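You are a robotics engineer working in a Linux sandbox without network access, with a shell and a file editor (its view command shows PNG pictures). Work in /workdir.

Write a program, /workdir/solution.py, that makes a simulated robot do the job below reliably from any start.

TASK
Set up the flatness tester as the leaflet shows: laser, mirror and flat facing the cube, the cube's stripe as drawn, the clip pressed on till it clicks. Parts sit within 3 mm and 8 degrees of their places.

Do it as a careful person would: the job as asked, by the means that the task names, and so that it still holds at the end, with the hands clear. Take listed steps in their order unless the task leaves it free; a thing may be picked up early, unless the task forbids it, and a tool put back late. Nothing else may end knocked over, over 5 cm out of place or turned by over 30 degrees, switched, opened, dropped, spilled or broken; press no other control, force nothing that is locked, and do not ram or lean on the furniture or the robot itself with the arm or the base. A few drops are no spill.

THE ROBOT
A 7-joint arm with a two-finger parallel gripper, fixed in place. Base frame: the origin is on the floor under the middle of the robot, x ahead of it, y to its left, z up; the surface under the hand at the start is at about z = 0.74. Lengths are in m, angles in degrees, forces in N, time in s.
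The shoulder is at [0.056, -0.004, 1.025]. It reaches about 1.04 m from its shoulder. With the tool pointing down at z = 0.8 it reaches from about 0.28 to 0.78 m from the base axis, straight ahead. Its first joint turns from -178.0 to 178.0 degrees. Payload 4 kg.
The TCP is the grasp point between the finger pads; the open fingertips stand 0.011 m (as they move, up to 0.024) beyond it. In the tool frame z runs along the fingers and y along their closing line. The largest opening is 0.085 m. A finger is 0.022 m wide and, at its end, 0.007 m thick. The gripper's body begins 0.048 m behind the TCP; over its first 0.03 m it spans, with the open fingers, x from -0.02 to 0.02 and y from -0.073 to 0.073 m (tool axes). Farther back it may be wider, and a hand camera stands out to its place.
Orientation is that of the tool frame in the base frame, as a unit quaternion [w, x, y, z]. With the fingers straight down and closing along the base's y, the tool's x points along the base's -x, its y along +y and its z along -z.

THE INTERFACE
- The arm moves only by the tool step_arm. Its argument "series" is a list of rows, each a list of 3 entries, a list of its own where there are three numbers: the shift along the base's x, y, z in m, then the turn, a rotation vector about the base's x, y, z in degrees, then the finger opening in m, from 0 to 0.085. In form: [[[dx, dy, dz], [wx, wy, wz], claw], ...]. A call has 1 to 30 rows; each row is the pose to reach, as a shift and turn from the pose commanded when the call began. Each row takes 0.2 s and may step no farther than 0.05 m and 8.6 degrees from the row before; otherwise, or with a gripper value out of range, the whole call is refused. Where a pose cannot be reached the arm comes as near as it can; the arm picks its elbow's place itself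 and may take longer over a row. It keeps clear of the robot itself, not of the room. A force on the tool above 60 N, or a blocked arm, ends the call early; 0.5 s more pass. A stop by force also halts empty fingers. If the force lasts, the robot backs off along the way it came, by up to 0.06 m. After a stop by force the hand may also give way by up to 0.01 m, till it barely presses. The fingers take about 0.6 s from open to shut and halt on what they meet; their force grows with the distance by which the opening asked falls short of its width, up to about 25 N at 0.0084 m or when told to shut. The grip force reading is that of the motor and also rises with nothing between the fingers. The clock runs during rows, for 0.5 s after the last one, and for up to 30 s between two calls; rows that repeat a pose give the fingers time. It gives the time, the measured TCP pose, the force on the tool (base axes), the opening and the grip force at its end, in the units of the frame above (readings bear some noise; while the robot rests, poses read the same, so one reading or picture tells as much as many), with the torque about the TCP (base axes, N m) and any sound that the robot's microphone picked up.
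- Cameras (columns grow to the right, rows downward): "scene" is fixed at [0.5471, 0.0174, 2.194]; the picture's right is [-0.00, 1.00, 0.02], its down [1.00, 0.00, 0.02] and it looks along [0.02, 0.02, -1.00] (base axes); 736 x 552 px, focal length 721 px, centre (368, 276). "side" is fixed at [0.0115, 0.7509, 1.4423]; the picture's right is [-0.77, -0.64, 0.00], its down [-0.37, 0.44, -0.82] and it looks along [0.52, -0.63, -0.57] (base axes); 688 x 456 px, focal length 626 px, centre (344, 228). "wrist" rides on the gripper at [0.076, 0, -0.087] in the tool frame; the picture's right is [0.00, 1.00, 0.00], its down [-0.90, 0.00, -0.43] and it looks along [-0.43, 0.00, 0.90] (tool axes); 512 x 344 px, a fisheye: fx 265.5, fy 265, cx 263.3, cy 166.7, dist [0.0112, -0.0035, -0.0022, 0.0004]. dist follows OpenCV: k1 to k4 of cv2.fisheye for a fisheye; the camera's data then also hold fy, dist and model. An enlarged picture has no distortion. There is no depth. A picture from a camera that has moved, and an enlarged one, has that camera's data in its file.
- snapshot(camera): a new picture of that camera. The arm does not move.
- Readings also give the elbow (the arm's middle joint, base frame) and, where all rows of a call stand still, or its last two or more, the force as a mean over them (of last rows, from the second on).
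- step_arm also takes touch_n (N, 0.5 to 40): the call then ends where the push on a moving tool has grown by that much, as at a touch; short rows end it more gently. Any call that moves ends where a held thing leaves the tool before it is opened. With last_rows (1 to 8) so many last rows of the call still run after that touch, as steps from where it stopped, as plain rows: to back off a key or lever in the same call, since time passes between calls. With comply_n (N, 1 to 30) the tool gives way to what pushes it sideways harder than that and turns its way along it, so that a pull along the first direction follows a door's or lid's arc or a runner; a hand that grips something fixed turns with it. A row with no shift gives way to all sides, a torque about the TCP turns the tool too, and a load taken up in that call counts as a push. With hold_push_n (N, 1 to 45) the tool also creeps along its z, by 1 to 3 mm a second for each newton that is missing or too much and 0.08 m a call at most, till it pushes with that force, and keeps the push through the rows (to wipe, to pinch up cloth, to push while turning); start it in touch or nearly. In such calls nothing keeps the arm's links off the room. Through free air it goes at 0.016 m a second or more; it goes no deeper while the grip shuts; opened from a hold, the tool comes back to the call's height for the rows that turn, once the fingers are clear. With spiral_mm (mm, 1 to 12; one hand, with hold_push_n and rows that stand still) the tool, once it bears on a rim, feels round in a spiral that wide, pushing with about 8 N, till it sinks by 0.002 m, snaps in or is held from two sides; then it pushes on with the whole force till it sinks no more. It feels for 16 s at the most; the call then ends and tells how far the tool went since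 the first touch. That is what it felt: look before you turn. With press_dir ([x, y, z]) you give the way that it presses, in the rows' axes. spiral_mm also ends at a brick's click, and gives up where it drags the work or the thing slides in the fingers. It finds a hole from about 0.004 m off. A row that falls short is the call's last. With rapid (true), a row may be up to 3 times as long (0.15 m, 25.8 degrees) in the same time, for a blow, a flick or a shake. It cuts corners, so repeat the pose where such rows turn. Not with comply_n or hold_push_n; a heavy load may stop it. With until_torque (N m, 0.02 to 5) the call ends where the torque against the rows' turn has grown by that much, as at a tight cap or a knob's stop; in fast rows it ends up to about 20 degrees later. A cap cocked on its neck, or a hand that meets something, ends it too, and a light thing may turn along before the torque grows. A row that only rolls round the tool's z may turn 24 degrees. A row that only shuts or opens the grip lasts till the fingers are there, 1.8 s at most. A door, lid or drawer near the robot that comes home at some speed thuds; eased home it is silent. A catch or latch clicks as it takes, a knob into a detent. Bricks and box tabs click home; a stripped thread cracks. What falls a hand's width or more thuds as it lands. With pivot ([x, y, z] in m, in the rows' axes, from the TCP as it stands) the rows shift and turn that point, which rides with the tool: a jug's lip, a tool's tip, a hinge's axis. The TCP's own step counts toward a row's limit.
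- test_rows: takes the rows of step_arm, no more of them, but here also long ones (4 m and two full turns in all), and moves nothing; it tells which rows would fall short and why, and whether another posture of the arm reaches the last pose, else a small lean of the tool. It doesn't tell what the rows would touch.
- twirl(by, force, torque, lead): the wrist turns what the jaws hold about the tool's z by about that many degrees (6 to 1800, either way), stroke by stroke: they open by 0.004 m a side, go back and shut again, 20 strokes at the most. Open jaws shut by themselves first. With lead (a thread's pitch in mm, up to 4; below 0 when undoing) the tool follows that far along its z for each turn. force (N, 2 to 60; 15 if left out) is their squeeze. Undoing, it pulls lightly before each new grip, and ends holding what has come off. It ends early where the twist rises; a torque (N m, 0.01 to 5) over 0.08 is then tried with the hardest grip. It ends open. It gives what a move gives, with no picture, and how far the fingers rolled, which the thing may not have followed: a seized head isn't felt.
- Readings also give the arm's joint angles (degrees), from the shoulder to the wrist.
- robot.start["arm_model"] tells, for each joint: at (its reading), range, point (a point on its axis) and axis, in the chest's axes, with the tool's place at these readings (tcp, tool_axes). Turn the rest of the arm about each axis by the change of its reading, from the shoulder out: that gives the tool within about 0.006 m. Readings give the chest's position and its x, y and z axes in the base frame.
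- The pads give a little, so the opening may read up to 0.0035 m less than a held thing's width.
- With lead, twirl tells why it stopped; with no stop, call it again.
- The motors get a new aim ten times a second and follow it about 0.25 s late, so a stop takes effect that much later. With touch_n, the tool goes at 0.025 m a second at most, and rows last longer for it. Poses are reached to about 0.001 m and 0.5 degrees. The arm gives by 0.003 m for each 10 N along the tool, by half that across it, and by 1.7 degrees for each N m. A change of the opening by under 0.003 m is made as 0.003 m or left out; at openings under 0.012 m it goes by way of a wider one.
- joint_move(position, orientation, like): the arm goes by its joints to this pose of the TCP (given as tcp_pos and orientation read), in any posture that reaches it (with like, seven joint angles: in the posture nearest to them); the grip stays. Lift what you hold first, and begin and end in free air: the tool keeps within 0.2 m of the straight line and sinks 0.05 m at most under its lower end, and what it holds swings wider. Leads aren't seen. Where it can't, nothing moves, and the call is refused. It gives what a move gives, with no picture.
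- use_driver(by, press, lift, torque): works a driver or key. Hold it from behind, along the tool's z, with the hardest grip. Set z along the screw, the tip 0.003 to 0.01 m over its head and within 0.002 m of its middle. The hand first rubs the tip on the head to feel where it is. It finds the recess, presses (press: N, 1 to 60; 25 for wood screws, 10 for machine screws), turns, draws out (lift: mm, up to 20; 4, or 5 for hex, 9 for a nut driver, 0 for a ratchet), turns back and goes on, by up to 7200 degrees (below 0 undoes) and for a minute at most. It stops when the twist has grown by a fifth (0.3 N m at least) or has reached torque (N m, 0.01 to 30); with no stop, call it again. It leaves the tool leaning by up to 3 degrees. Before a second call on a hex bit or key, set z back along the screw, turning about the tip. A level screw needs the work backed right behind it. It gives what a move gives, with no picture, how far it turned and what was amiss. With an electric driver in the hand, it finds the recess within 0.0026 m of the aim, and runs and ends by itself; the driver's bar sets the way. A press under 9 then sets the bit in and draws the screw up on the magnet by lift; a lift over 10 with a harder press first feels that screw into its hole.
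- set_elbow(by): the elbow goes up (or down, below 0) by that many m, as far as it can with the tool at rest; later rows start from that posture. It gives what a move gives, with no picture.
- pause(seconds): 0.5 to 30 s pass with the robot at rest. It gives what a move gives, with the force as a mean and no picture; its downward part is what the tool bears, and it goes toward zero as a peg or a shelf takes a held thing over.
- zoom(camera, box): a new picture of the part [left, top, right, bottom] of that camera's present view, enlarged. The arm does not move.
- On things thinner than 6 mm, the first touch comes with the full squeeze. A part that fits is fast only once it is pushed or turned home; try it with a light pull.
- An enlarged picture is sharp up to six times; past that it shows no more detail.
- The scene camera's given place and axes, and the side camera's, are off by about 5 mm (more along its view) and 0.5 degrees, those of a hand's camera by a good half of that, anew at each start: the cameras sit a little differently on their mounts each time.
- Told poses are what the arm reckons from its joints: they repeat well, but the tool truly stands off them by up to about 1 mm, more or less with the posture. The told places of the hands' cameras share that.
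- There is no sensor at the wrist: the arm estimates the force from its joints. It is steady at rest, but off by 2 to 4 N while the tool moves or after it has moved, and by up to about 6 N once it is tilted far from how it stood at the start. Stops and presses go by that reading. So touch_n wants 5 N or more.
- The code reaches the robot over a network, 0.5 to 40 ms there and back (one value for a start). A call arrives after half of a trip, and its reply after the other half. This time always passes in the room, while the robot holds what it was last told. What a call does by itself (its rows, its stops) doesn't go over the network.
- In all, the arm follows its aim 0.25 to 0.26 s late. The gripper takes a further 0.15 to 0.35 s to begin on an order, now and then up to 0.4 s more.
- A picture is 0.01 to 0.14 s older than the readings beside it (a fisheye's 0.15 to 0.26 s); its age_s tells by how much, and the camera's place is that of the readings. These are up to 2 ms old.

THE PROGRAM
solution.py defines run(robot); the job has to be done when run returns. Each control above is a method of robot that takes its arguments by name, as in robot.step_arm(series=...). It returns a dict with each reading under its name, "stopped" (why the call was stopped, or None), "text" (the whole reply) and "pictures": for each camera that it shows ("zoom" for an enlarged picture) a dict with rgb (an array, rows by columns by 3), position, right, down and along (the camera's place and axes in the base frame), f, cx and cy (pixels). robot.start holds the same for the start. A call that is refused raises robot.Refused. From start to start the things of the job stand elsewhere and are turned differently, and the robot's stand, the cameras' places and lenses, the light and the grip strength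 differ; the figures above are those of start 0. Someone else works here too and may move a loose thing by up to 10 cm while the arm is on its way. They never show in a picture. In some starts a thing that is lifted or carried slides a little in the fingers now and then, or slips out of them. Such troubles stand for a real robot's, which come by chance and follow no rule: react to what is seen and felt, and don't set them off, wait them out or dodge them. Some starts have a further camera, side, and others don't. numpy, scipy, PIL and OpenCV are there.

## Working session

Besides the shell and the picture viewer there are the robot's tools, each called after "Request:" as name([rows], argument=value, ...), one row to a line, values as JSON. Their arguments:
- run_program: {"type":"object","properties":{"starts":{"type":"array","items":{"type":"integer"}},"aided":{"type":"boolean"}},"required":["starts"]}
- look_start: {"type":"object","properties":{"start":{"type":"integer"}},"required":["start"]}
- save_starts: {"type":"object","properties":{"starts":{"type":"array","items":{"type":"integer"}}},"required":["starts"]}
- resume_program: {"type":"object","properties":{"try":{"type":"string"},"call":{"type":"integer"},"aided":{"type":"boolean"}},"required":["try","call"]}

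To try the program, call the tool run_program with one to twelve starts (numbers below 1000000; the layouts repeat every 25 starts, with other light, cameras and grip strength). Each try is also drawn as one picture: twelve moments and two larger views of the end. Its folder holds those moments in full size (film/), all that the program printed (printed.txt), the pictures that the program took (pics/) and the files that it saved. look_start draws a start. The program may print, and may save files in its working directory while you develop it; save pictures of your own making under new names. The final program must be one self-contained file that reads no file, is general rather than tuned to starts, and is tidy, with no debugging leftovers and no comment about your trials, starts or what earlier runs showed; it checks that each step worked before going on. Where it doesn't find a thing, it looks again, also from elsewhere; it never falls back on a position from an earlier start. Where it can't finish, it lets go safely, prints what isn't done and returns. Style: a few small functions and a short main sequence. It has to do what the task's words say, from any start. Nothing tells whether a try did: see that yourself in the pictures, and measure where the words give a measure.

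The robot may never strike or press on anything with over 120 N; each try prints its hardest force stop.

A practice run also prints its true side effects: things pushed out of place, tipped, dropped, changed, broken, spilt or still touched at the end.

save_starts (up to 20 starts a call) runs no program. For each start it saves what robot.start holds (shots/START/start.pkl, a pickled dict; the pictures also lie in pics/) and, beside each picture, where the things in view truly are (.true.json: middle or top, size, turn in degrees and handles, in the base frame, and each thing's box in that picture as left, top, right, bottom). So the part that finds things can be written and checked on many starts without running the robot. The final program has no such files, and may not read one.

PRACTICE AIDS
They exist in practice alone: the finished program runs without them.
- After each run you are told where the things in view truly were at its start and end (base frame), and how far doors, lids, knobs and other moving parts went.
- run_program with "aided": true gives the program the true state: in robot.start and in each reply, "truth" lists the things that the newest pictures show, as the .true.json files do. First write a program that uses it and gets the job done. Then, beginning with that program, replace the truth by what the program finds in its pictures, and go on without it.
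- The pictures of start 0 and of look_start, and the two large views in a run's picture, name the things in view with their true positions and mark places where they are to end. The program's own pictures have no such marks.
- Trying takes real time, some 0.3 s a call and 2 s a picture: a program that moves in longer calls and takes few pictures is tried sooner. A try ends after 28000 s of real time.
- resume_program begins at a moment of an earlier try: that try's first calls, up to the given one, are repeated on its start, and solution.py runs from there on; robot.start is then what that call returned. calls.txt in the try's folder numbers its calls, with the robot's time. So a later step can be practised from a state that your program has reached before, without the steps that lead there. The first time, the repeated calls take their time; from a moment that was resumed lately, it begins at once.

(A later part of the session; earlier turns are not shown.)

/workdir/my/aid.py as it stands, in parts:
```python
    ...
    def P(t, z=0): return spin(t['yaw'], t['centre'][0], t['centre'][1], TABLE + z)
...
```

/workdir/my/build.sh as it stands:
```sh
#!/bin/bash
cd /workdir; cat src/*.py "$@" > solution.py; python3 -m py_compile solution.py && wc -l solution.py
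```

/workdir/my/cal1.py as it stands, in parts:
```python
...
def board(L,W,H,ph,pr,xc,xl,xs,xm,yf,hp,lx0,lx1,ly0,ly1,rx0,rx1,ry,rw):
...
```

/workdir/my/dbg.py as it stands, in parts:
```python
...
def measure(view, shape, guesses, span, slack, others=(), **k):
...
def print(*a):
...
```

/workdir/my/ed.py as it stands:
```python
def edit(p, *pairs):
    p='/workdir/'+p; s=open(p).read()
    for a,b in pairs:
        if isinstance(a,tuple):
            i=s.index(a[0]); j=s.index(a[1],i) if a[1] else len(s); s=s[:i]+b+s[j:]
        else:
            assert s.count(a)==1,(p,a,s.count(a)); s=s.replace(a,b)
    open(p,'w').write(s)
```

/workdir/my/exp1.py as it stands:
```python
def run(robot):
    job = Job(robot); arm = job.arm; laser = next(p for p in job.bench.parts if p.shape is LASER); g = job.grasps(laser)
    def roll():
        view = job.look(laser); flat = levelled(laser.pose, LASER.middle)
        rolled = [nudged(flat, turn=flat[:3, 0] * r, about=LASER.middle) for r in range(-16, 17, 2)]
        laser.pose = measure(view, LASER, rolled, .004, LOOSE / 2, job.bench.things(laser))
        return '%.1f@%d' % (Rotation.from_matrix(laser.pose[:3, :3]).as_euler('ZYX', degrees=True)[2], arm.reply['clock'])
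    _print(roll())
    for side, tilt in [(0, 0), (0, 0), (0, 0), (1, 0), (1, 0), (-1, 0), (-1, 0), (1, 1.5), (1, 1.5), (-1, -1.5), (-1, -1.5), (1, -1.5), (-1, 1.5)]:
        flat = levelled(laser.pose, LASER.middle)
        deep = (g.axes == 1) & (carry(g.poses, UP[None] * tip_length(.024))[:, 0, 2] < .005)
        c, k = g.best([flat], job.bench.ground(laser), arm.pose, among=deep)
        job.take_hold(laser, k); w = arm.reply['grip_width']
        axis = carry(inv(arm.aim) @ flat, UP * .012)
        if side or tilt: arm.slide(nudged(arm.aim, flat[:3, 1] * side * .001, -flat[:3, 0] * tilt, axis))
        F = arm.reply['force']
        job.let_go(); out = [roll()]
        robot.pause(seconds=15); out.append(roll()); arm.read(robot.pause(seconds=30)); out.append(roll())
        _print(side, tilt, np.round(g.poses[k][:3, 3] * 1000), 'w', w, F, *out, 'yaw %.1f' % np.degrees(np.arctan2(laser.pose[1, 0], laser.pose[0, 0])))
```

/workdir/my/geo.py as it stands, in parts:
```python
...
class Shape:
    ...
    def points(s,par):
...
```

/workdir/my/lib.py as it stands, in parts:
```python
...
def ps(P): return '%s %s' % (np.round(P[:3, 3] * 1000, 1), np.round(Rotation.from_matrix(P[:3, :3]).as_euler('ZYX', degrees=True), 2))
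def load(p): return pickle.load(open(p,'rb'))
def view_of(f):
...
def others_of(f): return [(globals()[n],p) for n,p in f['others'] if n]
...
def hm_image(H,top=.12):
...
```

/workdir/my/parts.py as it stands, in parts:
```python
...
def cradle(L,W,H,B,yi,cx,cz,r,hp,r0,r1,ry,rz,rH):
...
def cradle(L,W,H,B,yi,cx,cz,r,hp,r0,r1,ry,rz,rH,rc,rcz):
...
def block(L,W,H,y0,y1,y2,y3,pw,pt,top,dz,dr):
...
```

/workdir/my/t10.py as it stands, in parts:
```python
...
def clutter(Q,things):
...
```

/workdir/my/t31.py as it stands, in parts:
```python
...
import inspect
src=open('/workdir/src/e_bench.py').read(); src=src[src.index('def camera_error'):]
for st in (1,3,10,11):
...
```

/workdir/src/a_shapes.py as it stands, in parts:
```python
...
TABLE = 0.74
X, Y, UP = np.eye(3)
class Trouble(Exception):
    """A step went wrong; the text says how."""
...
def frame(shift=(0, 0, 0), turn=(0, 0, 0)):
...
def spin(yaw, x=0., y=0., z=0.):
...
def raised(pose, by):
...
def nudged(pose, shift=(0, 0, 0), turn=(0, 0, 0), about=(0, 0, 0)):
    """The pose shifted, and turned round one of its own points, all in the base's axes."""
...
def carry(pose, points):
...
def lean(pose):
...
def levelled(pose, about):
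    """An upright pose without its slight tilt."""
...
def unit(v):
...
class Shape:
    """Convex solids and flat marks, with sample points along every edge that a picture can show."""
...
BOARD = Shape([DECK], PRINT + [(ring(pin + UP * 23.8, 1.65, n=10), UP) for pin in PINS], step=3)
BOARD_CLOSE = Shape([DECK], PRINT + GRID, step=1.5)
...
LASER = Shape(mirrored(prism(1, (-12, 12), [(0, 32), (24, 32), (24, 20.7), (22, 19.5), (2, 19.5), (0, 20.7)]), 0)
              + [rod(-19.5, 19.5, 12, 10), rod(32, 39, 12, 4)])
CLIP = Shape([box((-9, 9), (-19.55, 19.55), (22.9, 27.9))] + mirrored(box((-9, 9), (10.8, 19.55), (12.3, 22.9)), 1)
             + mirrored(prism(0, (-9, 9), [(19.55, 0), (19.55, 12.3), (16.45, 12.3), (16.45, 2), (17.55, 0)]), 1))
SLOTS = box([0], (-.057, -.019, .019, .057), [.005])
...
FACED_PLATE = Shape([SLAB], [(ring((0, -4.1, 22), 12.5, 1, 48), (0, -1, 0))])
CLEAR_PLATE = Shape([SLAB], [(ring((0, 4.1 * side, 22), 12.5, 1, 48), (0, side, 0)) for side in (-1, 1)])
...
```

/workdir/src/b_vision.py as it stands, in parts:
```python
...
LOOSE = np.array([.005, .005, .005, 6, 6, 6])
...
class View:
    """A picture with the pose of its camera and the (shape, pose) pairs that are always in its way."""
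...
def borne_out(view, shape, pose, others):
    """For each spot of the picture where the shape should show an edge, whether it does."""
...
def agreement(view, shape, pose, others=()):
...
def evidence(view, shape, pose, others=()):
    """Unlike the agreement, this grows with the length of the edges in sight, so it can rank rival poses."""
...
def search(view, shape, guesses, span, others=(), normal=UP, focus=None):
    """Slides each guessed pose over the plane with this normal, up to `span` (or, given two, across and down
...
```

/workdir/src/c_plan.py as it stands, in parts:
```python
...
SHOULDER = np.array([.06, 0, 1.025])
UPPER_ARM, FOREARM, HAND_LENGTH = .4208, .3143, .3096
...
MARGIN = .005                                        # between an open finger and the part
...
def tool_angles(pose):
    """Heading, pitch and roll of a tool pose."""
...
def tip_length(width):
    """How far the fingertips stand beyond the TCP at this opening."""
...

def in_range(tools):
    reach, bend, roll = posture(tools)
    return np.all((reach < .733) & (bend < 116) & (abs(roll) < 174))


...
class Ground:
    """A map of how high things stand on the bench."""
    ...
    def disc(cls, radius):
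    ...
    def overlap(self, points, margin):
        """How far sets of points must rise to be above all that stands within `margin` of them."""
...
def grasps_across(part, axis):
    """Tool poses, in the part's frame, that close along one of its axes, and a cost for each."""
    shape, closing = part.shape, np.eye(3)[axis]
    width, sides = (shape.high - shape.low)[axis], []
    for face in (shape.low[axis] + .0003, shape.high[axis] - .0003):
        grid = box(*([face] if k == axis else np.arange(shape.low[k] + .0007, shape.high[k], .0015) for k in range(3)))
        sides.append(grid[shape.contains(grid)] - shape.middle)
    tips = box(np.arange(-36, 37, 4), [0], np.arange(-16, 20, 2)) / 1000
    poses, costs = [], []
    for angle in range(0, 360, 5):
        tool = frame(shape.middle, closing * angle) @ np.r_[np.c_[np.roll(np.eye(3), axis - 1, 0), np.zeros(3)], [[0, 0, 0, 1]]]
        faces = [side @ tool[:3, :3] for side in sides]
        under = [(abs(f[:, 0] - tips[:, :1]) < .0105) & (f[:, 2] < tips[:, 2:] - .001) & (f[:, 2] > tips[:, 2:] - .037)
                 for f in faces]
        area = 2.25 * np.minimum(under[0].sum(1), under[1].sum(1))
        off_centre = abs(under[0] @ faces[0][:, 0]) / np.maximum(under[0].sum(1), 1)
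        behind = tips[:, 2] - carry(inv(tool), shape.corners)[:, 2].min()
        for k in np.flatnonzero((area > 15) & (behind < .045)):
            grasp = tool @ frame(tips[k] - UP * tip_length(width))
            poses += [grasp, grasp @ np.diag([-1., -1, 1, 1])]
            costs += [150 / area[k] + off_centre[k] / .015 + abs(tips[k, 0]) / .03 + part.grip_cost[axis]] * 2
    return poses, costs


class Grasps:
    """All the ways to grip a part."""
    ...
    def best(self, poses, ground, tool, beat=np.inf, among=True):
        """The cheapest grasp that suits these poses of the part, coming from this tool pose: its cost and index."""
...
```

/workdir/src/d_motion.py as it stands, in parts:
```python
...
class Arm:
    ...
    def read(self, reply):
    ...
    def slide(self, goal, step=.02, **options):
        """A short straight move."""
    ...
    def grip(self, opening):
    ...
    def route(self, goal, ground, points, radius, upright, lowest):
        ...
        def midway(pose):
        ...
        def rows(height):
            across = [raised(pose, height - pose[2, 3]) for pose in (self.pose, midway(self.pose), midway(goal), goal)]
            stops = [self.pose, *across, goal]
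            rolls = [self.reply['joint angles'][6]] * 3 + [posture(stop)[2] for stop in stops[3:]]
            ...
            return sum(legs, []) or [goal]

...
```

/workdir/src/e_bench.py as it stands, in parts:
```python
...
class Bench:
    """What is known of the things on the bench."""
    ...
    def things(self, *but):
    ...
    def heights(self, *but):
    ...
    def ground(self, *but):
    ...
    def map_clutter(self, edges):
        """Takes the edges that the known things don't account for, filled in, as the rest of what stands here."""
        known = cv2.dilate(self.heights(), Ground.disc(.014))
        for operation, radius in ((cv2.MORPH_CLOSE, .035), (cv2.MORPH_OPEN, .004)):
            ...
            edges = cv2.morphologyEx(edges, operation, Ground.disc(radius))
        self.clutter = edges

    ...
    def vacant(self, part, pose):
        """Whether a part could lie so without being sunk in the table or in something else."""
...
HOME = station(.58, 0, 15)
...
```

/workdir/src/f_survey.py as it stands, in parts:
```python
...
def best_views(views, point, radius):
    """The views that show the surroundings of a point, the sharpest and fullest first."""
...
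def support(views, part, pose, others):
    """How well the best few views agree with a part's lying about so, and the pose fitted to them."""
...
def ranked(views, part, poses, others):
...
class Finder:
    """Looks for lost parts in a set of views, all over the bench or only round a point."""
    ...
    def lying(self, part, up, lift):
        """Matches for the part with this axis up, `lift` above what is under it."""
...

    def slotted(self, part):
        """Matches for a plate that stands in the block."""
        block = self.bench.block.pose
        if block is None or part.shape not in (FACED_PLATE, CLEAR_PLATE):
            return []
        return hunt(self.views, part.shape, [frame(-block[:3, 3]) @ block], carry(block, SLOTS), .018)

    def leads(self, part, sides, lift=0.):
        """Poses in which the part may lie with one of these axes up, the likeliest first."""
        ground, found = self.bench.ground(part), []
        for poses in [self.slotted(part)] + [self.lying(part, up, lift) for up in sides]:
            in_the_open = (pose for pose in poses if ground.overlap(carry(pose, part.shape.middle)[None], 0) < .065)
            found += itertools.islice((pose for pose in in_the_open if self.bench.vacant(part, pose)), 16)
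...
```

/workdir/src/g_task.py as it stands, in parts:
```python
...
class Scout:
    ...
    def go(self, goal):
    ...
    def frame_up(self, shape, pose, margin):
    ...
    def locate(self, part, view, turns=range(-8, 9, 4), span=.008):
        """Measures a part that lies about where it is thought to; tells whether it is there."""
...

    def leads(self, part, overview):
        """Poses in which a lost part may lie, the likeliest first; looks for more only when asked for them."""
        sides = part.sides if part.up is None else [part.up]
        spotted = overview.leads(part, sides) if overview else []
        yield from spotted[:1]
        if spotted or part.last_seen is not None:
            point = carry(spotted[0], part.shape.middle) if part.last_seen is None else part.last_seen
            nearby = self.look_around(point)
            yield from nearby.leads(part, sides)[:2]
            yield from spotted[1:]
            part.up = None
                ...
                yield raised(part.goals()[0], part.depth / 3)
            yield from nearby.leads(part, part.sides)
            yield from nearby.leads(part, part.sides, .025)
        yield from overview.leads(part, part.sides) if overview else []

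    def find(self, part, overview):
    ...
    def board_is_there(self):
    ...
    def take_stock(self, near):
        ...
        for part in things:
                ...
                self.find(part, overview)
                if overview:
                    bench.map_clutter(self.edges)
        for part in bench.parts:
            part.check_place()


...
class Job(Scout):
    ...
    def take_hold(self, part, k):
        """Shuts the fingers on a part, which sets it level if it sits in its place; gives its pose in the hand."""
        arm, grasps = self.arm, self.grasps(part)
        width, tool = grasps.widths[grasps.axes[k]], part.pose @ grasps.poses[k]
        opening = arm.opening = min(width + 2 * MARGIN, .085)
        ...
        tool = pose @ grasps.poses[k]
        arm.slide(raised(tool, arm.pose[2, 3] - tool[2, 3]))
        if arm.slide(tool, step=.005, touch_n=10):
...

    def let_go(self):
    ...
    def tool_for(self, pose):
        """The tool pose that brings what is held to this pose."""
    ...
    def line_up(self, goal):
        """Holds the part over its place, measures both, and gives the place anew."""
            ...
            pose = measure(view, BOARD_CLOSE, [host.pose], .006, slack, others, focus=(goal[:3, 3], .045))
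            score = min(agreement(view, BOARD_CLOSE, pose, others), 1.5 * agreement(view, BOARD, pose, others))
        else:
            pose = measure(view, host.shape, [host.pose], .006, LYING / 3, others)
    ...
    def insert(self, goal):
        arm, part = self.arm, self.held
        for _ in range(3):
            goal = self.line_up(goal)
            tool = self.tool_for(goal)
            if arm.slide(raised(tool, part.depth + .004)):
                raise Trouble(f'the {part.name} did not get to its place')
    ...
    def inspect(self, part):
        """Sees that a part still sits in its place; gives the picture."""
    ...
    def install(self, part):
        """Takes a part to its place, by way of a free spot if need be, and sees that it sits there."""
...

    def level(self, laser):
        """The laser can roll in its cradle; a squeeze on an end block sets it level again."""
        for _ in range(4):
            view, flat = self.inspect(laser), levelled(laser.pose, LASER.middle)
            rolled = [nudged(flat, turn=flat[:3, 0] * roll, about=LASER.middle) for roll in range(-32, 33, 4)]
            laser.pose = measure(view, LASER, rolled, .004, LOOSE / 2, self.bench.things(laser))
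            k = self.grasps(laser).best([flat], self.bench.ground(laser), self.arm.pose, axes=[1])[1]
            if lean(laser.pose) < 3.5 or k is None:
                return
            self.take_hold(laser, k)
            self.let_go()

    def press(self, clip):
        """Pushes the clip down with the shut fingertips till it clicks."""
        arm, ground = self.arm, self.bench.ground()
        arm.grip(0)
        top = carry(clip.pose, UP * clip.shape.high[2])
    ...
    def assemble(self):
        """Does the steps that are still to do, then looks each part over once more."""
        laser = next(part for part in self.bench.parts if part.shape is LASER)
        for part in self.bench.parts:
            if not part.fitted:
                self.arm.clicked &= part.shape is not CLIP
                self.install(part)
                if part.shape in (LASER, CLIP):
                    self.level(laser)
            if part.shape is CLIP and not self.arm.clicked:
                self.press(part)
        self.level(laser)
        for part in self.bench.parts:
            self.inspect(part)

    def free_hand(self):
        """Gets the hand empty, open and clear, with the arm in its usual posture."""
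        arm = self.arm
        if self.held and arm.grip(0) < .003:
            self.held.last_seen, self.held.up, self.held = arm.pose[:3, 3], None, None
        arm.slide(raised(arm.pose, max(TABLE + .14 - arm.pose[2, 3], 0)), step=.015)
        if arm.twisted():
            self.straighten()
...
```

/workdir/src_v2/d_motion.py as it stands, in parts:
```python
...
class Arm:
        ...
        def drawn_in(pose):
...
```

```bash
cd /workdir; cat > my/t34.py <<'E'
exec(open('/workdir/my/lib.py').read())
g=None
for R in sorted(glob.glob('runs/020*')+glob.glob('runs/019*')):
    e=load(R+'/end.pkl'); b=Bench()
    for p in (b.board,b.block,*b.parts): p.pose,p.last_seen,p.fitted=e[p.name]
    b.clutter[:]=TABLE; s=load(sorted(glob.glob(R+'/survey*.pkl'))[0]); 
    for p in (b.board,b.block,*b.parts): pass
    laser=b.parts[3]; g=g or Grasps(laser); flat=levelled(laser.pose,LASER.middle); gr=b.ground(laser)
    tips=carry(g.poses, UP[None]*tip_length(.024))[:,0]; out=[]
    for zmax in (.005,.009,.013,.03):
        c,k=g.best([flat],gr,HOME,among=(g.axes==1)&(tips[:,2]<zmax))
        out.append('-' if k is None else '%.1f %s %s'%(c,np.round(tips[k]*1000),np.round(tool_angles(flat@g.poses[k]))))
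    print(R[5:],np.round(flat[:2,3],2),*out,sep=' | ')
E
python3 my/t34.py | sed -E 's/ +/ /g; s/\[ /[/g'
```

```text
019_start1 | [0.68 0.07] | 5.1 [36. 0. -6.] [-93. -0. 0.] | 5.1 [36. 0. -4.] [-93. -0. 0.] | 5.1 [36. 0. -4.] [-93. -0. 0.] | 4.8 [29. 0. 16.] [-93. 10. 0.]
019_start10 | [0.61 0.2 ] | 5.1 [36. 0. -2.] [93. 0. 0.] | 5.1 [36. 0. -2.] [93. 0. 0.] | 5.1 [36. 0. -4.] [93. 0. 0.] | 5.0 [28. 0. 14.] [93. -5. 0.]
019_start11 | [0.69 0.24] | 5.1 [36. 0. -4.] [95. 0. -0.] | 5.1 [36. 0. -2.] [95. 0. -0.] | 5.0 [25. 0. 13.] [-85. 20. 0.] | 5.0 [28. 0. 14.] [95. -5. -0.]
019_start3 | [0.68 0.2 ] | 5.1 [36. 0. -2.] [92. 0. -0.] | 5.1 [36. 0. -4.] [92. 0. -0.] | 5.0 [25. 0. 13.] [-88. 20. 0.] | 5.0 [25. 0. 13.] [-88. 20. 0.]
020_start25 | [0.55 0.04] | 4.8 [36. 0. -4.] [148. -0. -0.] | 4.8 [36. 0. -2.] [148. -0. -0.] | 4.8 [36. 0. -2.] [148. -0. -0.] | 4.5 [28. 0. 16.] [148. 5. -0.]
020_start27 | [0.74 0.13] | 5.1 [36. 0. -2.] [-91. -0. -0.] | 5.1 [36. 0. -4.] [-91. -0. -0.] | 5.1 [36. 0. -6.] [-91. -0. -0.] | 4.9 [24. 0. 14.] [-91. 5. -0.]
020_start28 | [0.68 0.2 ] | 5.1 [36. 0. -6.] [94. 0. 0.] | 5.1 [36. 0. -6.] [94. 0. 0.] | 5.0 [25. 0. 13.] [-86. 20. -0.] | 5.0 [28. 0. 14.] [94. -5. 0.]
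020_start30 | [0.58 0.32] | 5.1 [36. 0. -2.] [96. -0. -0.] | 5.1 [36. 0. -2.] [96. -0. -0.] | 5.1 [36. 0. -6.] [96. -0. -0.] | 4.9 [32. 0. 16.] [96. -0. -0.]
020_start31 | [0.72 0.07] | 5.1 [36. 0. -6.] [-95. 0. 0.] | 5.1 [36. 0. -2.] [-95. 0. 0.] | 5.0 [25. 0. 13.] [-95. 20. 0.] | 5.0 [25. 0. 13.] [-95. 20. 0.]
020_start32 | [0.63 0.25] | 5.1 [36. 0. -4.] [-91. 0. 0.] | 5.1 [36. 0. -4.] [-91. 0. 0.] | 4.8 [24. 0. 13.] [-91. 15. 0.] | 4.8 [29. 0. 16.] [-91. 10. 0.]
020_start33 | [0.65 0.18] | 5.1 [36. 0. -4.] [-93. 0. -0.] | 5.1 [36. 0. -2.] [-93. 0. -0.] | 5.1 [36. 0. -6.] [-93. 0. -0.] | 4.9 [32. 0. 16.] [-93. 0. -0.]
020_start36 | [0.7 0.24] | 5.1 [36. 0. -6.] [92. -0. -0.] | 5.1 [36. 0. -2.] [92. -0. -0.] | 5.0 [25. 0. 13.] [-88. 20. 0.] | 4.8 [28. 0. 16.] [92. -5. -0.]
```

```bash
cd /workdir; sed -i 's/tips = box(np.arange(-36, 37, 4)/tips = box(np.arange(-40, 41, 4)/' src/c_plan.py; sed -i 's/^    _print(roll())/    job.bench.clutter[:] = TABLE; _print(roll())/' my/exp1.py; my/build.sh my/dbg.py my/state.py my/exp1.py
```

```text
1624 solution.py
```

Request:
resume_program(try="020_start31", call=459)

```text
start 31: the program ran to its end; ended at 1757 s after 209 calls; force stops 0; side effects: none; picture: runs/022_start31/film.png
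truly, at the start (base frame, m): breadboard middle [0.719, -0.027, 0.752], turned -93.0 degrees; slotted holder middle [0.885, -0.224, 0.757], turned -48.0 degrees; gold flat middle [0.62, -0.231, 0.768], turned -88.0 degrees; slotted holder middle [0.646, -0.33, 0.757], turned 180.0 degrees; blue lens middle [0.658, -0.229, 0.768], turned -88.0 degrees; slotted holder middle [0.783, -0.299, 0.757], turned 21.0 degrees; white screen middle [0.696, -0.228, 0.768], turned -88.0 degrees; slotted holder middle [0.449, -0.207, 0.757], turned 80.0 degrees; green mirror middle [0.734, -0.227, 0.768], turned -88.0 degrees; cube seat middle [0.773, 0.186, 0.753], turned -134.0 degrees; splitter cube middle [0.566, 0.057, 0.752], turned 114.0 degrees; laser cradle middle [0.49, -0.08, 0.756], turned 57.0 degrees; laser middle [0.562, 0.254, 0.752], turned 90.0 degrees; laser clip middle [0.557, 0.169, 0.749], turned 124.0 degrees; red plug middle [0.439, 0.363, 0.747], turned 0.0 degrees; black plug middle [0.392, 0.363, 0.747], turned 0.0 degrees
truly, at the end (base frame, m): breadboard middle [0.719, -0.027, 0.752], turned -93.0 degrees; slotted holder middle [0.714, -0.134, 0.773], turned -3.0 degrees; gold flat middle [0.788, -0.06, 0.789], turned -92.0 degrees; slotted holder middle [0.788, -0.06, 0.773], turned -92.0 degrees; blue lens middle [0.721, 0.006, 0.789], turned -3.0 degrees; slotted holder middle [0.648, -0.053, 0.773], turned -93.0 degrees; white screen middle [0.648, -0.054, 0.789], turned -92.0 degrees; slotted holder middle [0.721, 0.006, 0.773], turned -3.0 degrees; green mirror middle [0.714, -0.134, 0.789], turned 177.0 degrees; cube seat middle [0.718, -0.056, 0.769], turned -93.0 degrees; splitter cube middle [0.718, -0.056, 0.788], turned 87.0 degrees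; laser cradle middle [0.724, 0.071, 0.772], turned 86.0 degrees; laser middle [0.724, 0.068, 0.788], turned -94.0 degrees; laser clip middle [0.724, 0.071, 0.79], turned -94.0 degrees; leaflet middle [0.964, 0.048, 0.873], turned -89.0 degrees; slotted block middle [0.677, -0.229, 0.749], turned -88.0 degrees
11.2@970
0 0 [36.  0. 18.] w 0.0241 [0.5, -0.4, 0.7] -4.8@983 -4.8@1000 -4.7@1032 yaw -95.3
0 0 [36.  0. 18.] w 0.0241 [-0.5, 0.0, 1.3] -5.4@1043 -5.6@1060 -5.6@1092 yaw -94.9
0 0 [36.  0. 18.] w 0.0241 [-0.8, -1.1, 1.3] 3.6@1103 3.5@1120 3.4@1152 yaw -95.2
1 0 [36.  0. 22.] w 0.0241 [-0.9, -1.4, 1.4] -1.8@1163 -1.9@1180 -1.8@1212 yaw -95.4
1 0 [36.  0. 20.] w 0.0241 [-0.8, -0.9, 1.6] 4.3@1224 4.4@1241 4.5@1273 yaw -95.3
-1 0 [36.  0. 18.] w 0.0241 [2.1, -1.6, 1.1] -3.4@1284 -3.5@1301 -3.5@1333 yaw -95.7
-1 0 [36.  0. 22.] w 0.0241 [1.1, -1.7, 1.5] -3.2@1345 -3.2@1362 -3.1@1394 yaw -95.7
1 1.5 [36.  0. 18.] w 0.0241 [0.0, -1.3, 3.4] -1.2@1406 -1.3@1423 -1.2@1455 yaw -96.0
1 1.5 [36.  0. 18.] w 0.0241 [-1.3, -0.2, 1.5] -2.0@1466 -1.9@1483 -1.9@1515 yaw -95.5
-1 -1.5 [36.  0. 22.] w 0.0241 [2.2, -1.2, 2.5] 1.8@1526 1.5@1543 1.4@1575 yaw -96.0
-1 -1.5 [36.  0. 20.] w 0.0241 [2.0, -1.3, 1.6] -1.0@1587 -1.0@1604 -0.9@1636 yaw -96.1
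1 -1.5 [36.  0. 20.] w 0.0241 [-2.1, 0.2, 2.4] 7.5@1647 7.3@1664 7.3@1696 yaw -94.8
-1 1.5 [36.  0. 18.] w 0.0241 [1.1, -1.4, 1.2] -8.6@1708 -8.7@1725 -8.7@1757 yaw -94.4
```

```bash
cd /workdir; cat > my/t35.py <<'E'
exec(open('/workdir/my/lib.py').read())
for R in sorted(glob.glob('runs/020_*')+glob.glob('runs/018_start[19]')):
    out=[]
    for f in load(R+'/fits.pkl'):
        if f['caller']=='line_up' and f['name']=='BOARD_CLOSE':
            v=view_of(f); o=others_of(f); c=borne_out(v,BOARD,f['pose'],o); d=borne_out(v,BOARD_CLOSE,f['pose'],o)
            out.append('%d/%d,%d/%d'%(c.sum(),len(c),d.sum(),len(d)))
    print(R[5:],*out,flush=True)
E
python3 my/t35.py; awk '/FIND lens/{f=1} f{print} /PRINT/{if(f)exit}' runs/020_start28/log.txt | grep -v '    mv' | sed -E 's/ +/ /g; s/\[ /[/g; s/ \]/]/g; s/score //' | cut -c1-120 | head -24; grep 'FIND \|-> find' runs/020_start28/log.txt | sed -E 's/ +/ /g' | head -14
```

```text
018_start1 5/64,12/219 37/49,155/198 91/99,232/307 55/58,162/179 103/114,254/305 37/50,143/178 49/56,155/182 66/83,189/248
018_start9 5/69,54/217 57/68,173/239 78/96,211/288 50/92,154/263 78/96,315/451 50/68,145/179 62/72,208/264
020_start25 49/59,160/195 51/71,181/226 89/116,233/318 90/126,265/396 80/115,226/317 24/35,156/209
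020_start27 35/40,135/158 74/93,206/272 109/122,280/325 28/35,112/139 31/31,129/143 28/32,124/151 50/64,161/227
020_start28 38/56,135/189 113/132,298/389 82/100,214/271 53/64,212/317 54/70,145/194 53/67,158/222
020_start30 2/5,37/56 51/81,172/271 77/99,205/286 49/99,151/270 18/29,125/167 48/59,155/188 20/35,112/188
020_start31 38/52,146/200 34/41,124/165 115/125,305/377 36/45,128/167 74/95,198/241 46/68,158/223
020_start32 50/84,164/248 39/49,124/153 71/95,184/246 50/62,212/287 72/90,194/235 15/29,122/175
020_start33 55/86,159/251 108/118,275/354 71/100,190/276 27/33,105/136 30/32,110/129 57/72,161/236
020_start36 58/70,235/279 88/104,245/318 102/118,303/368 47/97,189/329 44/54,148/176 36/62,149/217
[463] FIND lens
[467] IDENTIFY lens
[473] fit#15 locate CLEAR_PLATE 0.08/-107 [588.2 178.7 756.1] [87.8 -0.2 -0.] moved [-13.8 -7.5 0.2] [0.1 -0.3 175.6]
[477] fit#16 lean CLEAR_PLATE 0.58/72 [600.2 165.2 775.1] [99. 17.3 18.7] moved [18.3 -5.9 16.8] [-18.4 17.5 8.2]
[477] -> identify False [600.2 165.2 775.1] [99. 17.3 18.7] 
[477] LOOK_AROUND
[502] IDENTIFY lens
[511] fit#17 locate CLEAR_PLATE 0.11/-76 [587.5 196.7 754.7] [-87.7 -0.1 -0.1] moved [-1.1 -10.9 -1.1] [-0.1 0.3 -0.4]
[517] fit#18 lean CLEAR_PLATE 0.44/31 [584.9 196.4 750.9] [-89.1 8.4 -22.4] moved [6.2 -3.3 -5.7] [7.8 22.5 0.2]
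[517] -> identify False [588.6 207.5 755.8] [92.7 0. 0.2] 
[517] IDENTIFY lens
[522] fit#19 locate CLEAR_PLATE 0.14/-79 [586.8 176.6 756.3] [-84.3 0.1 -0.7] moved [1.8 16.3 0.1] [0.1 0.3 2.7]
[527] fit#20 lean CLEAR_PLATE 0.54/60 [578.9 172.4 753.9] [-80.4 -24.4 -15.9] moved [-3.5 5.8 -5.3] [-26.1 11.6 0.6]
[527] -> identify False [585.5 160.3 756.2] [93. 0. -0.4] 
[527] IDENTIFY lens
[532] fit#21 locate CLEAR_PLATE 0.23/-32 [597.5 176.5 755.2] [92.9 -0.2 0.6] moved [10.5 -9.5 -0.8] [0.7 -0.1 172.5]
[537] fit#22 lean CLEAR_PLATE 0.63/47 [588.8 190. 742.5] [93.4 1.7 15.9] moved [-2.8 14.6 -13.6] [-2.7 15.2 0.3]
[537] -> identify False [588.8 190. 742.5] [93.4 1.7 15.9] 
[537] IDENTIFY lens
[544] fit#23 locate CLEAR_PLATE 0.19/-61 [385.2 507.4 740.2] [89.8 0.1 -0.] moved [-11.1 2. 0.3] [0.4 -0.2 -177.9]
[548] fit#24 lean CLEAR_PLATE 0.54/68 [385.8 497.6 731.2] [95.7 17.8 23.6] moved [9.2 -2.5 -11.9] [-18.6 22.6 2.]
[548] -> identify False [396.2 505.4 739.9] [87.7 -0. 0.3] 
[548] IDENTIFY lens
[553] fit#25 locate CLEAR_PLATE 0.20/-53 [382.7 507.5 740.1] [-90. 0. 0.1] moved [-5.7 1.2 0.1] [0. 0.2 0.1]
[ 167] FIND slotted block
[ 248] -> find None [ 680.5 -110.4 738.4] [93.8 -0. 0.1] 
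[ 248] FIND flat
[ 373] -> find None [ 623.9 -113.3 745.3] [-86.1 0.1 0. ] 
[ 374] FIND mirror
[ 388] -> find None [ 737.7 -106.4 744.8] [-86. 0.1 0.1] 
[ 388] FIND screen
[ 463] -> find None [ 699.9 -108.4 745.7] [-86.3 0.2 0.3] 
[ 463] FIND lens
[1200] FIND lens
[1437] -> find None [ 661.7 -111.1 744.5] [94. -0.1 0. ] 
[1437] FIND seat
[1479] -> find None [592.6 455.1 739.3] [-90.5 0. 0. ] 
[1480] FIND laser
```

```bash
cd /workdir; cat > my/t36.py <<'E'
exec(open('/workdir/my/lib.py').read())
s=load('runs/020_start28/survey1.pkl'); e=load('runs/020_start28/end.pkl')
views=[View(d['pic'],d['cam'],[(Shape([x*1000 for x in d['fingers']],step=50),d['tool'])]) for d in s['views']]
b=Bench(); b.board.pose=s['parts']['board'][0]; P={p.name:p for p in b.parts}
b.block.pose=spin(93.8,.6805,-.1104,.7384); P['flat'].pose=spin(-86.1,.6239,-.1133,.7453); P['mirror'].pose=spin(-86,.7377,-.1064,.7448); P['screen'].pose=spin(-86.3,.6999,-.1084,.7457)
b.map_clutter(s['edges']); f=Finder(views,b); lens=P['lens']; gr=b.ground(lens)
for p in f.slotted(lens): print(ps(p), '%.3f'%gr.overlap(carry(p,lens.shape.middle)[None],0), b.vacant(lens,p), '%.2f'%support(views,lens,p,b.things(lens))[0])
for p in f.leads(lens,[UP]): print('lead',ps(p), '%.2f'%support(views,lens,p,b.things(lens))[0])
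im=np.hstack([hm_image(s['edges'],.28),hm_image(b.clutter,.28)])[50:500]; cv2.imwrite('/tmp/a.png',cv2.resize(im,None,fx=.8,fy=.8,interpolation=cv2.INTER_AREA))
E
python3 my/t36.py
```

```text
[ 737.  -109.6  743.4] [93.8  0.   0. ] 0.024 False 0.47
[ 701.5 -111.4  743.4] [93.8  0.   0. ] 0.025 False 0.55
[ 624.8 -113.4  743.4] [93.8  0.   0. ] 0.025 False 0.47
[ 673.4 -107.4  743.4] [93.8  0.   0. ] -0.010 True 0.29
lead [602.  186.1 755.9] [92.24 -0.01 -0.09] 0.42
lead [587.3 185.9 756. ] [100.34  -0.01   0.09] 0.37
lead [396.2 505.4 739.9] [87.71 -0.    0.26] 0.36
lead [388.1 506.3 740. ] [89.9   0.    0.36] 0.35
```

View /tmp/a.png

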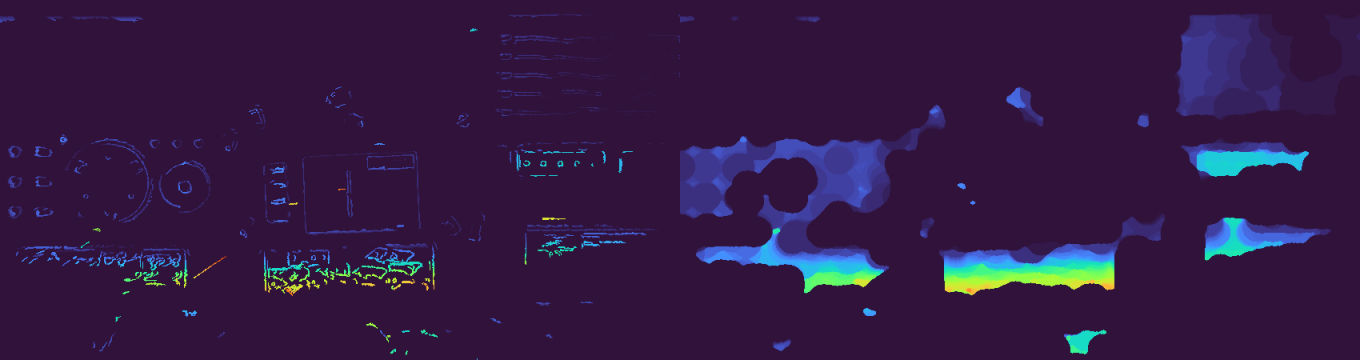

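```bash
cd /workdir; cat > my/t36.py <<'E'
exec(open('/workdir/my/lib.py').read())
s=load('runs/020_start28/survey2.pkl'); e=load('runs/020_start28/end.pkl')
b=Bench(); b.board.pose=s['parts']['board'][0]; P={p.name:p for p in b.parts}
b.block.pose=spin(93.8,.6805,-.1104,.7384); P['flat'].pose=spin(-86.1,.6239,-.1133,.7453); P['mirror'].pose=spin(-86,.7377,-.1064,.7448); P['screen'].pose=spin(-86.3,.6999,-.1084,.7457); P['lens'].pose=spin(-86.3,.6617,-.111,.7457)
b.map_clutter(s['edges'])
im=np.hstack([hm_image(s['edges'],.28)[150:450,200:600],hm_image(b.clutter,.28)[150:450,200:600]]); cv2.imwrite('/tmp/a.png',cv2.resize(im,None,fx=1.6,fy=1.6,interpolation=cv2.INTER_NEAREST))
E
python3 my/t36.py;  grep -B16 'PRINT.*fell short' runs/020_start28/log.txt | sed -E 's/ +/ /g; s/\[ /[/g; s/ \]/]/g; s/score //' | cut -c1-150 | head -12
```

```text
[2235] mv3 [753.4 75.2 840.7] [93 0 0] e [-0.2 0.3 -3.2] 0.1 F [0.3, 0.4, -1.1] w18.9 J [20 74 70 32 -64 94 -76] t1071 
[2235] mv5 [753.1 74.9 863.] [90 -10 0] e [0. 0.1 -0.1] 0.2 F [-0.3, -0.2, -1.5] w18.9 J [15 71 65 34 -69 95 -76] t1073 
[2237] fit#157 locate FACED_PLATE 0.92/174 [752.8 75.1 766.2] [-86.1 -0.1 -0.] moved [-0.2 -0.9 2.1] [-0.1 -0. 0.8]
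[2237] INSTALL mirror
[2253] plan mirror axis 1 costs 5.1 [('1.4', 1.2, [-86.0, 10.0, 0.0]), ('0.1', 1.2, [-177.0, 10.0, 0.0])] tcp [25.3 0. 51.5] [687.1 -5. 763.9] [-176.6
[2253] PICK mirror
[2253] TAKE_HOLD mirror
[2262] mv29 [687.9 -122.4 935.4] [-86 10 0] e [-0.3 -0.1 0.2] 0.4 F [1.1, 0.2, -0.8] w18.9 J [-2 57 43 43 -44 94 124] t1096 
[2264] mv6 [739.2 -132. 824.1] [-86 10 0] e [0.2 0.2 -0.6] 0.2 F [-0.5, -1.5, 0.0] w18.9 J [-4 74 57 29 -62 95 122] t1098 
[2265] fit#158 locate FACED_PLATE 0.94/86 [737.6 -105.9 743.5] [-86. 0.1 0.] moved [0.2 1.1 -1.1] [0.4 0. 0.3]
[2266] mv2 [739.4 -131.6 824.1] [-86 10 0] e [0. -0.3 0.] 0.1 F [-0.2, -0.6, 0.7] w18.9 J [-5 74 57 28 -62 95 122] t1099 
[2267] mv7 [739.2 -130.9 795.1] [-86 10 0] e [-0.2 0.4 0.1] 0.1 F [-0.5, -0.4, -0.2] w18.9 J [-4 76 56 31 -62 92 123] t1101 {'touch_n': 10} 
```

View /tmp/a.png

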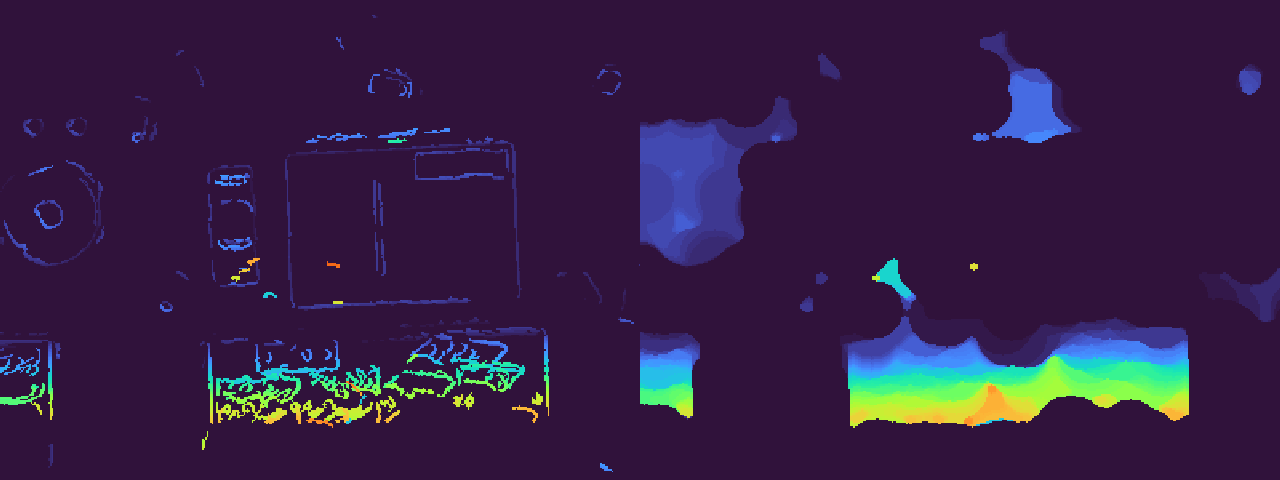

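```bash
cd /workdir; cat > /tmp/e.py <<'E'
exec(open('my/ed.py').read())
edit('src/e_bench.py',
(('        known = cv2.dilate(self.heights()','        self.clutter = edges'),'''        known = self.heights()
        beside = cv2.dilate(known, Ground.disc(.014))
        for operation, radius in ((cv2.MORPH_CLOSE, .035), (cv2.MORPH_OPEN, .004)):
            own = (beside > TABLE + .001) & (edges < beside + .025)
            in_midair = (known > TABLE + .001) & (edges > known + .06)
            edges = cv2.morphologyEx(np.where(own | in_midair, np.float32(TABLE), edges), operation, Ground.disc(radius))
'''))
edit('src/f_survey.py',
(('    def slotted(self, part):','    def leads(self'),'''    def slotted(self, part):
        """The poses in which a plate may stand in the block, the likeliest first."""
        block = self.bench.block.pose
        if block is None or part.shape not in (FACED_PLATE, CLEAR_PLATE):
            return []
        slots = [block @ frame(slot) for slot in SLOTS]
        return ranked(self.views, part, [slot for slot in slots if self.bench.vacant(part, slot)], self.bench.things(part))

'''),
('''        for poses in [self.slotted(part)] + [self.lying(part, up, lift) for up in sides]:
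''','''        for poses in (self.lying(part, up, lift) for up in sides):
'''))
edit('src/c_plan.py',
('''def in_range(tools):''','''def drawn_in(tool):
    """The tool pose, moved toward the base if the arm can't stretch so far."""
    arm = tool[:3, 3] - HAND_LENGTH * tool[:3, 2] - SHOULDER
    excess = norm(arm[:2]) - np.sqrt(max(.729 ** 2 - arm[2] ** 2, 0))
    return nudged(tool, -unit(arm * (1, 1, 0)) * max(excess, 0))


def in_range(tools):'''))
edit('src/d_motion.py',
('''            across = [raised(pose, height - pose[2, 3]) for pose in (self.pose, midway(self.pose), midway(goal), goal)]
''','''            across = [drawn_in(raised(pose, height - pose[2, 3])) for pose in (self.pose, midway(self.pose), midway(goal), goal)]
'''))
edit('src/g_task.py',
('''        sides = part.sides if part.up is None else [part.up]
        spotted = overview''','''        sides = part.sides if part.up is None else [part.up]
        if part.last_seen is None:
            yield from overview.slotted(part)
        spotted = overview'''),
('''            yield from nearby.leads(part, part.sides)
''','''            yield from nearby.slotted(part)
            yield from nearby.leads(part, part.sides)
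'''),
(('        arm, grasps = self.arm, self.grasps(part)\n        width, tool','        arm.slide(raised(tool, arm.pose'),'''        def gripped():
            return levelled(part.pose, part.shape.middle) if part.fitted else part.pose

        arm, grasps = self.arm, self.grasps(part)
        width, tool = grasps.widths[grasps.axes[k]], gripped() @ grasps.poses[k]
        opening = arm.opening = min(width + 2 * MARGIN, .085)
        lowest = carry(tool, grasps.points[grasps.axes[k]])[:, 2].min()
        self.go(raised(tool, carry(part.pose, part.shape.corners)[:, 2].max() + .008 - lowest))
        if not self.locate(part, self.frame_up(part.shape, part.pose, .006)):
            raise Trouble(f'the {part.name} is not where it was')
        pose = gripped()
        tool = pose @ grasps.poses[k]
'''),
('''            score = min(agreement(view, BOARD_CLOSE, pose, others), 1.5 * agreement(view, BOARD, pose, others))
''','''            score = agreement(view, BOARD_CLOSE, pose, others) * (evidence(view, BOARD, pose, others) > -8)
'''),
('''        arm, part = self.arm, self.held
        for _ in range(3):
            goal = self.line_up(goal)
            tool = self.tool_for(goal)
''','''        """Lowers the part into its place. If it meets the rim, aims nearer or farther, where the camera is least sure."""
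        arm, part = self.arm, self.held
        for nearer in (0, .0012, -.0012, .0024, -.0024):
            goal = self.line_up(goal)
            tool = self.tool_for(nudged(goal, nearer * np.cross(UP, arm.pose[:3, 1])))
'''),
(('    def level(self, laser):','    def press(self'),'''    def level(self, laser):
        """The laser can roll in its cradle. A squeeze sets it level; left leaning slightly on a wall, it stays so."""
        grasps = self.grasps(laser)
        deep = (grasps.axes == 1) & (carry(grasps.poses, UP[None] * tip_length(.024))[:, 0, 2] < .005)
        for side in (1, -1, 1, -1, 0):
            view, flat = self.inspect(laser), levelled(laser.pose, LASER.middle)
            rolled = [nudged(flat, turn=flat[:3, 0] * roll, about=LASER.middle) for roll in range(-32, 33, 4)]
            laser.pose = measure(view, LASER, rolled, .004, LOOSE / 2, self.bench.things(laser))
            k = grasps.best([flat], self.bench.ground(laser), self.arm.pose, among=deep)[1]
            if lean(laser.pose) < 4 or k is None or not side:
                return
            in_hand = self.take_hold(laser, k)
            self.arm.slide(laser.pose @ frame(Y * side * .0007, X * side * -1.5) @ inv(in_hand))
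            self.let_go()

'''),
(('        laser = next(part for part','    def free_hand'),'''        for part in self.bench.parts:
            if not part.fitted:
                self.arm.clicked &= part.shape is not CLIP
                self.install(part)
            if part.shape is CLIP and not self.arm.clicked:
                self.press(part)
        self.level(next(part for part in self.bench.parts if part.shape is LASER))
        for part in self.bench.parts:
            self.inspect(part)
        if not self.board_is_there():
            raise Trouble('the board is not where it was')

'''),
('''        if self.held and arm.grip(0) < .003:
            self.held.last_seen, self.held.up, self.held = arm.pose[:3, 3], None, None
        arm.slide(raised(arm.pose, max(TABLE + .14 - arm.pose[2, 3], 0)), step=.015)
''','''        for _ in range(2):
            arm.slide(raised(arm.pose, max(TABLE + .14 - arm.pose[2, 3], 0)), step=.015)
            if self.held and arm.grip(0) < .003:
                self.held.last_seen, self.held.up, self.held = arm.pose[:3, 3], None, None
'''))
E
python3 /tmp/e.py; my/build.sh my/dbg.py
```

```text
1615 solution.py
```

```bash
cd /workdir; cat > /tmp/e.py <<'E'
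exec(open('my/ed.py').read())
edit('src/f_survey.py',
('''        slots = [block @ frame(slot) for slot in SLOTS]
''','''        slots = [block @ frame(slot) for slot in SLOTS if best_views(self.views, carry(block, slot), .03)]
'''))
edit('src/g_task.py',
('''        if part.last_seen is None:
            yield from overview.slotted(part)
''','''        yield from overview.slotted(part) if overview and part.last_seen is None else []
'''),
('''            yield from nearby.slotted(part)
''',''),
('''            yield from nearby.leads(part, sides)[:2]
''','''            yield from nearby.slotted(part)
            yield from nearby.leads(part, sides)[:2]
'''))
E
python3 /tmp/e.py; cat > my/t37.py <<'E'
import re,glob,json,sys,numpy as np
N={'flat':'gold flat','mirror':'green mirror','screen':'white screen','lens':'blue lens','seat':'cube seat','cube':'splitter cube','cradle':'laser cradle','laser':'laser','clip':'laser clip','slotted block':'slotted block'}
for R in sorted(sum((glob.glob('runs/%s*'%a) for a in sys.argv[1:]),[])):
    st=int(R.split('start')[1])%25; T=[]
    for f in glob.glob('shots/%d/**/*.true.json'%st,recursive=True):
        t=json.load(open(f)); T+=t if isinstance(t,list) else t['things']
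    name=None; seen=set(); out=[]; clock=0; fails=0
    for l in open(R+'/log.txt'):
        m=re.search(r' t(\d+) ',l)
        if m and 'mv' in l: clock=int(m[1])
        m=re.search(r'\] FIND (.*)',l)
        if m: name=m[1].strip(); fails=0
        if '-> identify False' in l: fails+=1
        m=re.search(r'-> find None \[([^]]*)\]',l)
        if m and name not in seen:
            seen.add(name); p=np.array(m[1].split(),float)/1000; c=[o['middle'] for o in T if o['name']==N.get(name,'slotted holder')]
            d=min([np.hypot(*(np.array(q[:2])-p[:2])) for q in c],default=0)
            if d>.02 or fails: out.append('%s d=%.0f t=%d fails=%d'%(name,d*1000,clock,fails))
    print(R[5:],out)
E
python3 my/t37.py 018 019 020
```

```text
Traceback (most recent call last):
  File "/workdir/my/t37.py", line 16, in <module>
    seen.add(name); p=np.array(m[1].split(),float)/1000; c=[o['middle'] for o in T if o['name']==N.get(name,'slotted holder')]
                                                            ~^^^^^^^^^^
KeyError: 'middle'
```

```bash
cd /workdir; sed -i "s/c=\[o\['middle'\] for/c=[o.get('middle') or o.get('top') or o.get('pos') for/" my/t37.py; python3 -c "
import json,glob
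t=json.load(open(glob.glob('shots/0/**/*.true.json',recursive=True)[0])); print(str(t)[:300])"; python3 my/t37.py 018 019 020
```

```text
{'time_s': 0.0, 'things': [{'name': 'breadboard', 'centre': [0.466, 0.089, 0.752], 'size': [0.28, 0.19, 0.024], 'yaw': 149.0, 'tilt': 0, 'foot_top_z': [0.74, 0.764], 'box': [205, -4, 394, 190]}, {'name': 'slotted holder', 'centre': [0.395, -0.151, 0.757], 'size': [0.048, 0.022, 0.034], 'yaw': 130.0,Traceback (most recent call last):
  File "/workdir/my/t37.py", line 17, in <module>
    d=min([np.hypot(*(np.array(q[:2])-p[:2])) for q in c],default=0)
                               ~^^^^
TypeError: 'NoneType' object is not subscriptable
```

```bash
cd /workdir; sed -i "s/o.get('middle') or o.get('top') or o.get('pos')/o['centre']/" my/t37.py; python3 my/t37.py 018 019 020
```

```text
018_start1 []
018_start10 ['screen holder d=1 t=439 fails=1', 'lens holder d=72 t=467 fails=1']
018_start11 []
018_start2 []
018_start29 []
018_start7 []
018_start8 []
018_start9 []
019_start1 []
019_start10 []
019_start11 []
019_start3 []
020_start25 []
020_start27 ['laser d=66 t=278 fails=1']
020_start28 ['mirror holder d=81 t=678 fails=1', 'screen holder d=1 t=722 fails=4', 'lens holder d=1 t=762 fails=4']
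020_start30 []
020_start31 []
020_start32 []
020_start33 ['clip d=65 t=401 fails=1']
020_start36 []
```

```bash
cd /workdir; grep -h -o "heard[^']*" runs/01[3-9]*/log.txt runs/02*/log.txt | sort | uniq -c; for r in runs/02[0]* runs/019*; do grep -A1 -B1 'heard.*snap' $r/log.txt | sed -E 's/ +/ /g; s/\[ /[/g; s/ \]/]/g' | grep -o 'F \[[^]]*\]' | tr '\n' ' '; echo; done
```

```text
     25 heard: snap
      1 heard: thud, thud
F [-0.4, 1.2, 11.3] F [-2.7, 0.5, 15.7] F [1.5, 0.7, -0.9] 
F [-3.5, -0.3, 13.3] F [-3.0, -0.1, 15.1] F [1.0, 0.3, 1.8] 
F [-3.0, 0.2, 12.6] F [-5.7, -0.2, 16.7] F [-0.6, 0.8, -1.0] 
F [-1.1, -0.8, 14.6] F [-2.7, -2.0, 17.8] F [1.1, 1.8, 0.1] 
F [-4.3, -0.6, 13.3] F [-5.2, -0.9, 16.0] F [-1.4, 0.7, 0.8] 
F [-4.3, 0.0, 12.6] F [-5.3, -0.2, 16.1] F [-1.3, 0.5, -0.8] 
F [-1.8, -0.1, 14.1] F [-4.5, -0.5, 17.1] F [1.5, 0.1, 0.0] 
F [-0.9, -1.2, 13.3] F [-3.4, -2.2, 15.3] F [2.9, -1.2, -1.1] 
F [-2.4, -0.7, 15.8] F [-4.3, -0.7, 18.5] F [-0.3, -1.6, 1.2] 
F [-3.7, -1.0, 15.4] F [-6.0, -1.0, 18.8] F [-1.5, 0.8, -0.1] 
F [-0.4, 1.2, 14.3] F [-4.3, -0.2, 17.2] F [1.1, 1.2, 0.2] 
F [-1.8, 0.2, 11.4] F [-3.2, -1.7, 13.8] F [0.1, -0.3, -1.9] 
```

```bash
cd /workdir; cat > /tmp/e.py <<'E'
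exec(open('my/ed.py').read())
edit('src/g_task.py',
('''        yield from overview.slotted(part) if overview and part.last_seen is None else []
        spotted = overview.leads(part, sides) if overview else []
''','''        spotted = (overview.slotted(part) or overview.leads(part, sides)) if overview else []
'''),
('''        yield from overview.leads(part, part.sides) if overview else []
''','''        if overview:
            yield from overview.leads(part, part.sides)
'''),
('''            if not part.fitted:
                self.arm.clicked &= part.shape is not CLIP
                self.install(part)
''','''            locked_in = self.arm.clicked and part.shape in (LASER, CLIP)
            if not part.fitted and not locked_in:
                self.install(part)
'''))
E
python3 /tmp/e.py; my/build.sh my/dbg.py
```

```text
1614 solution.py
```

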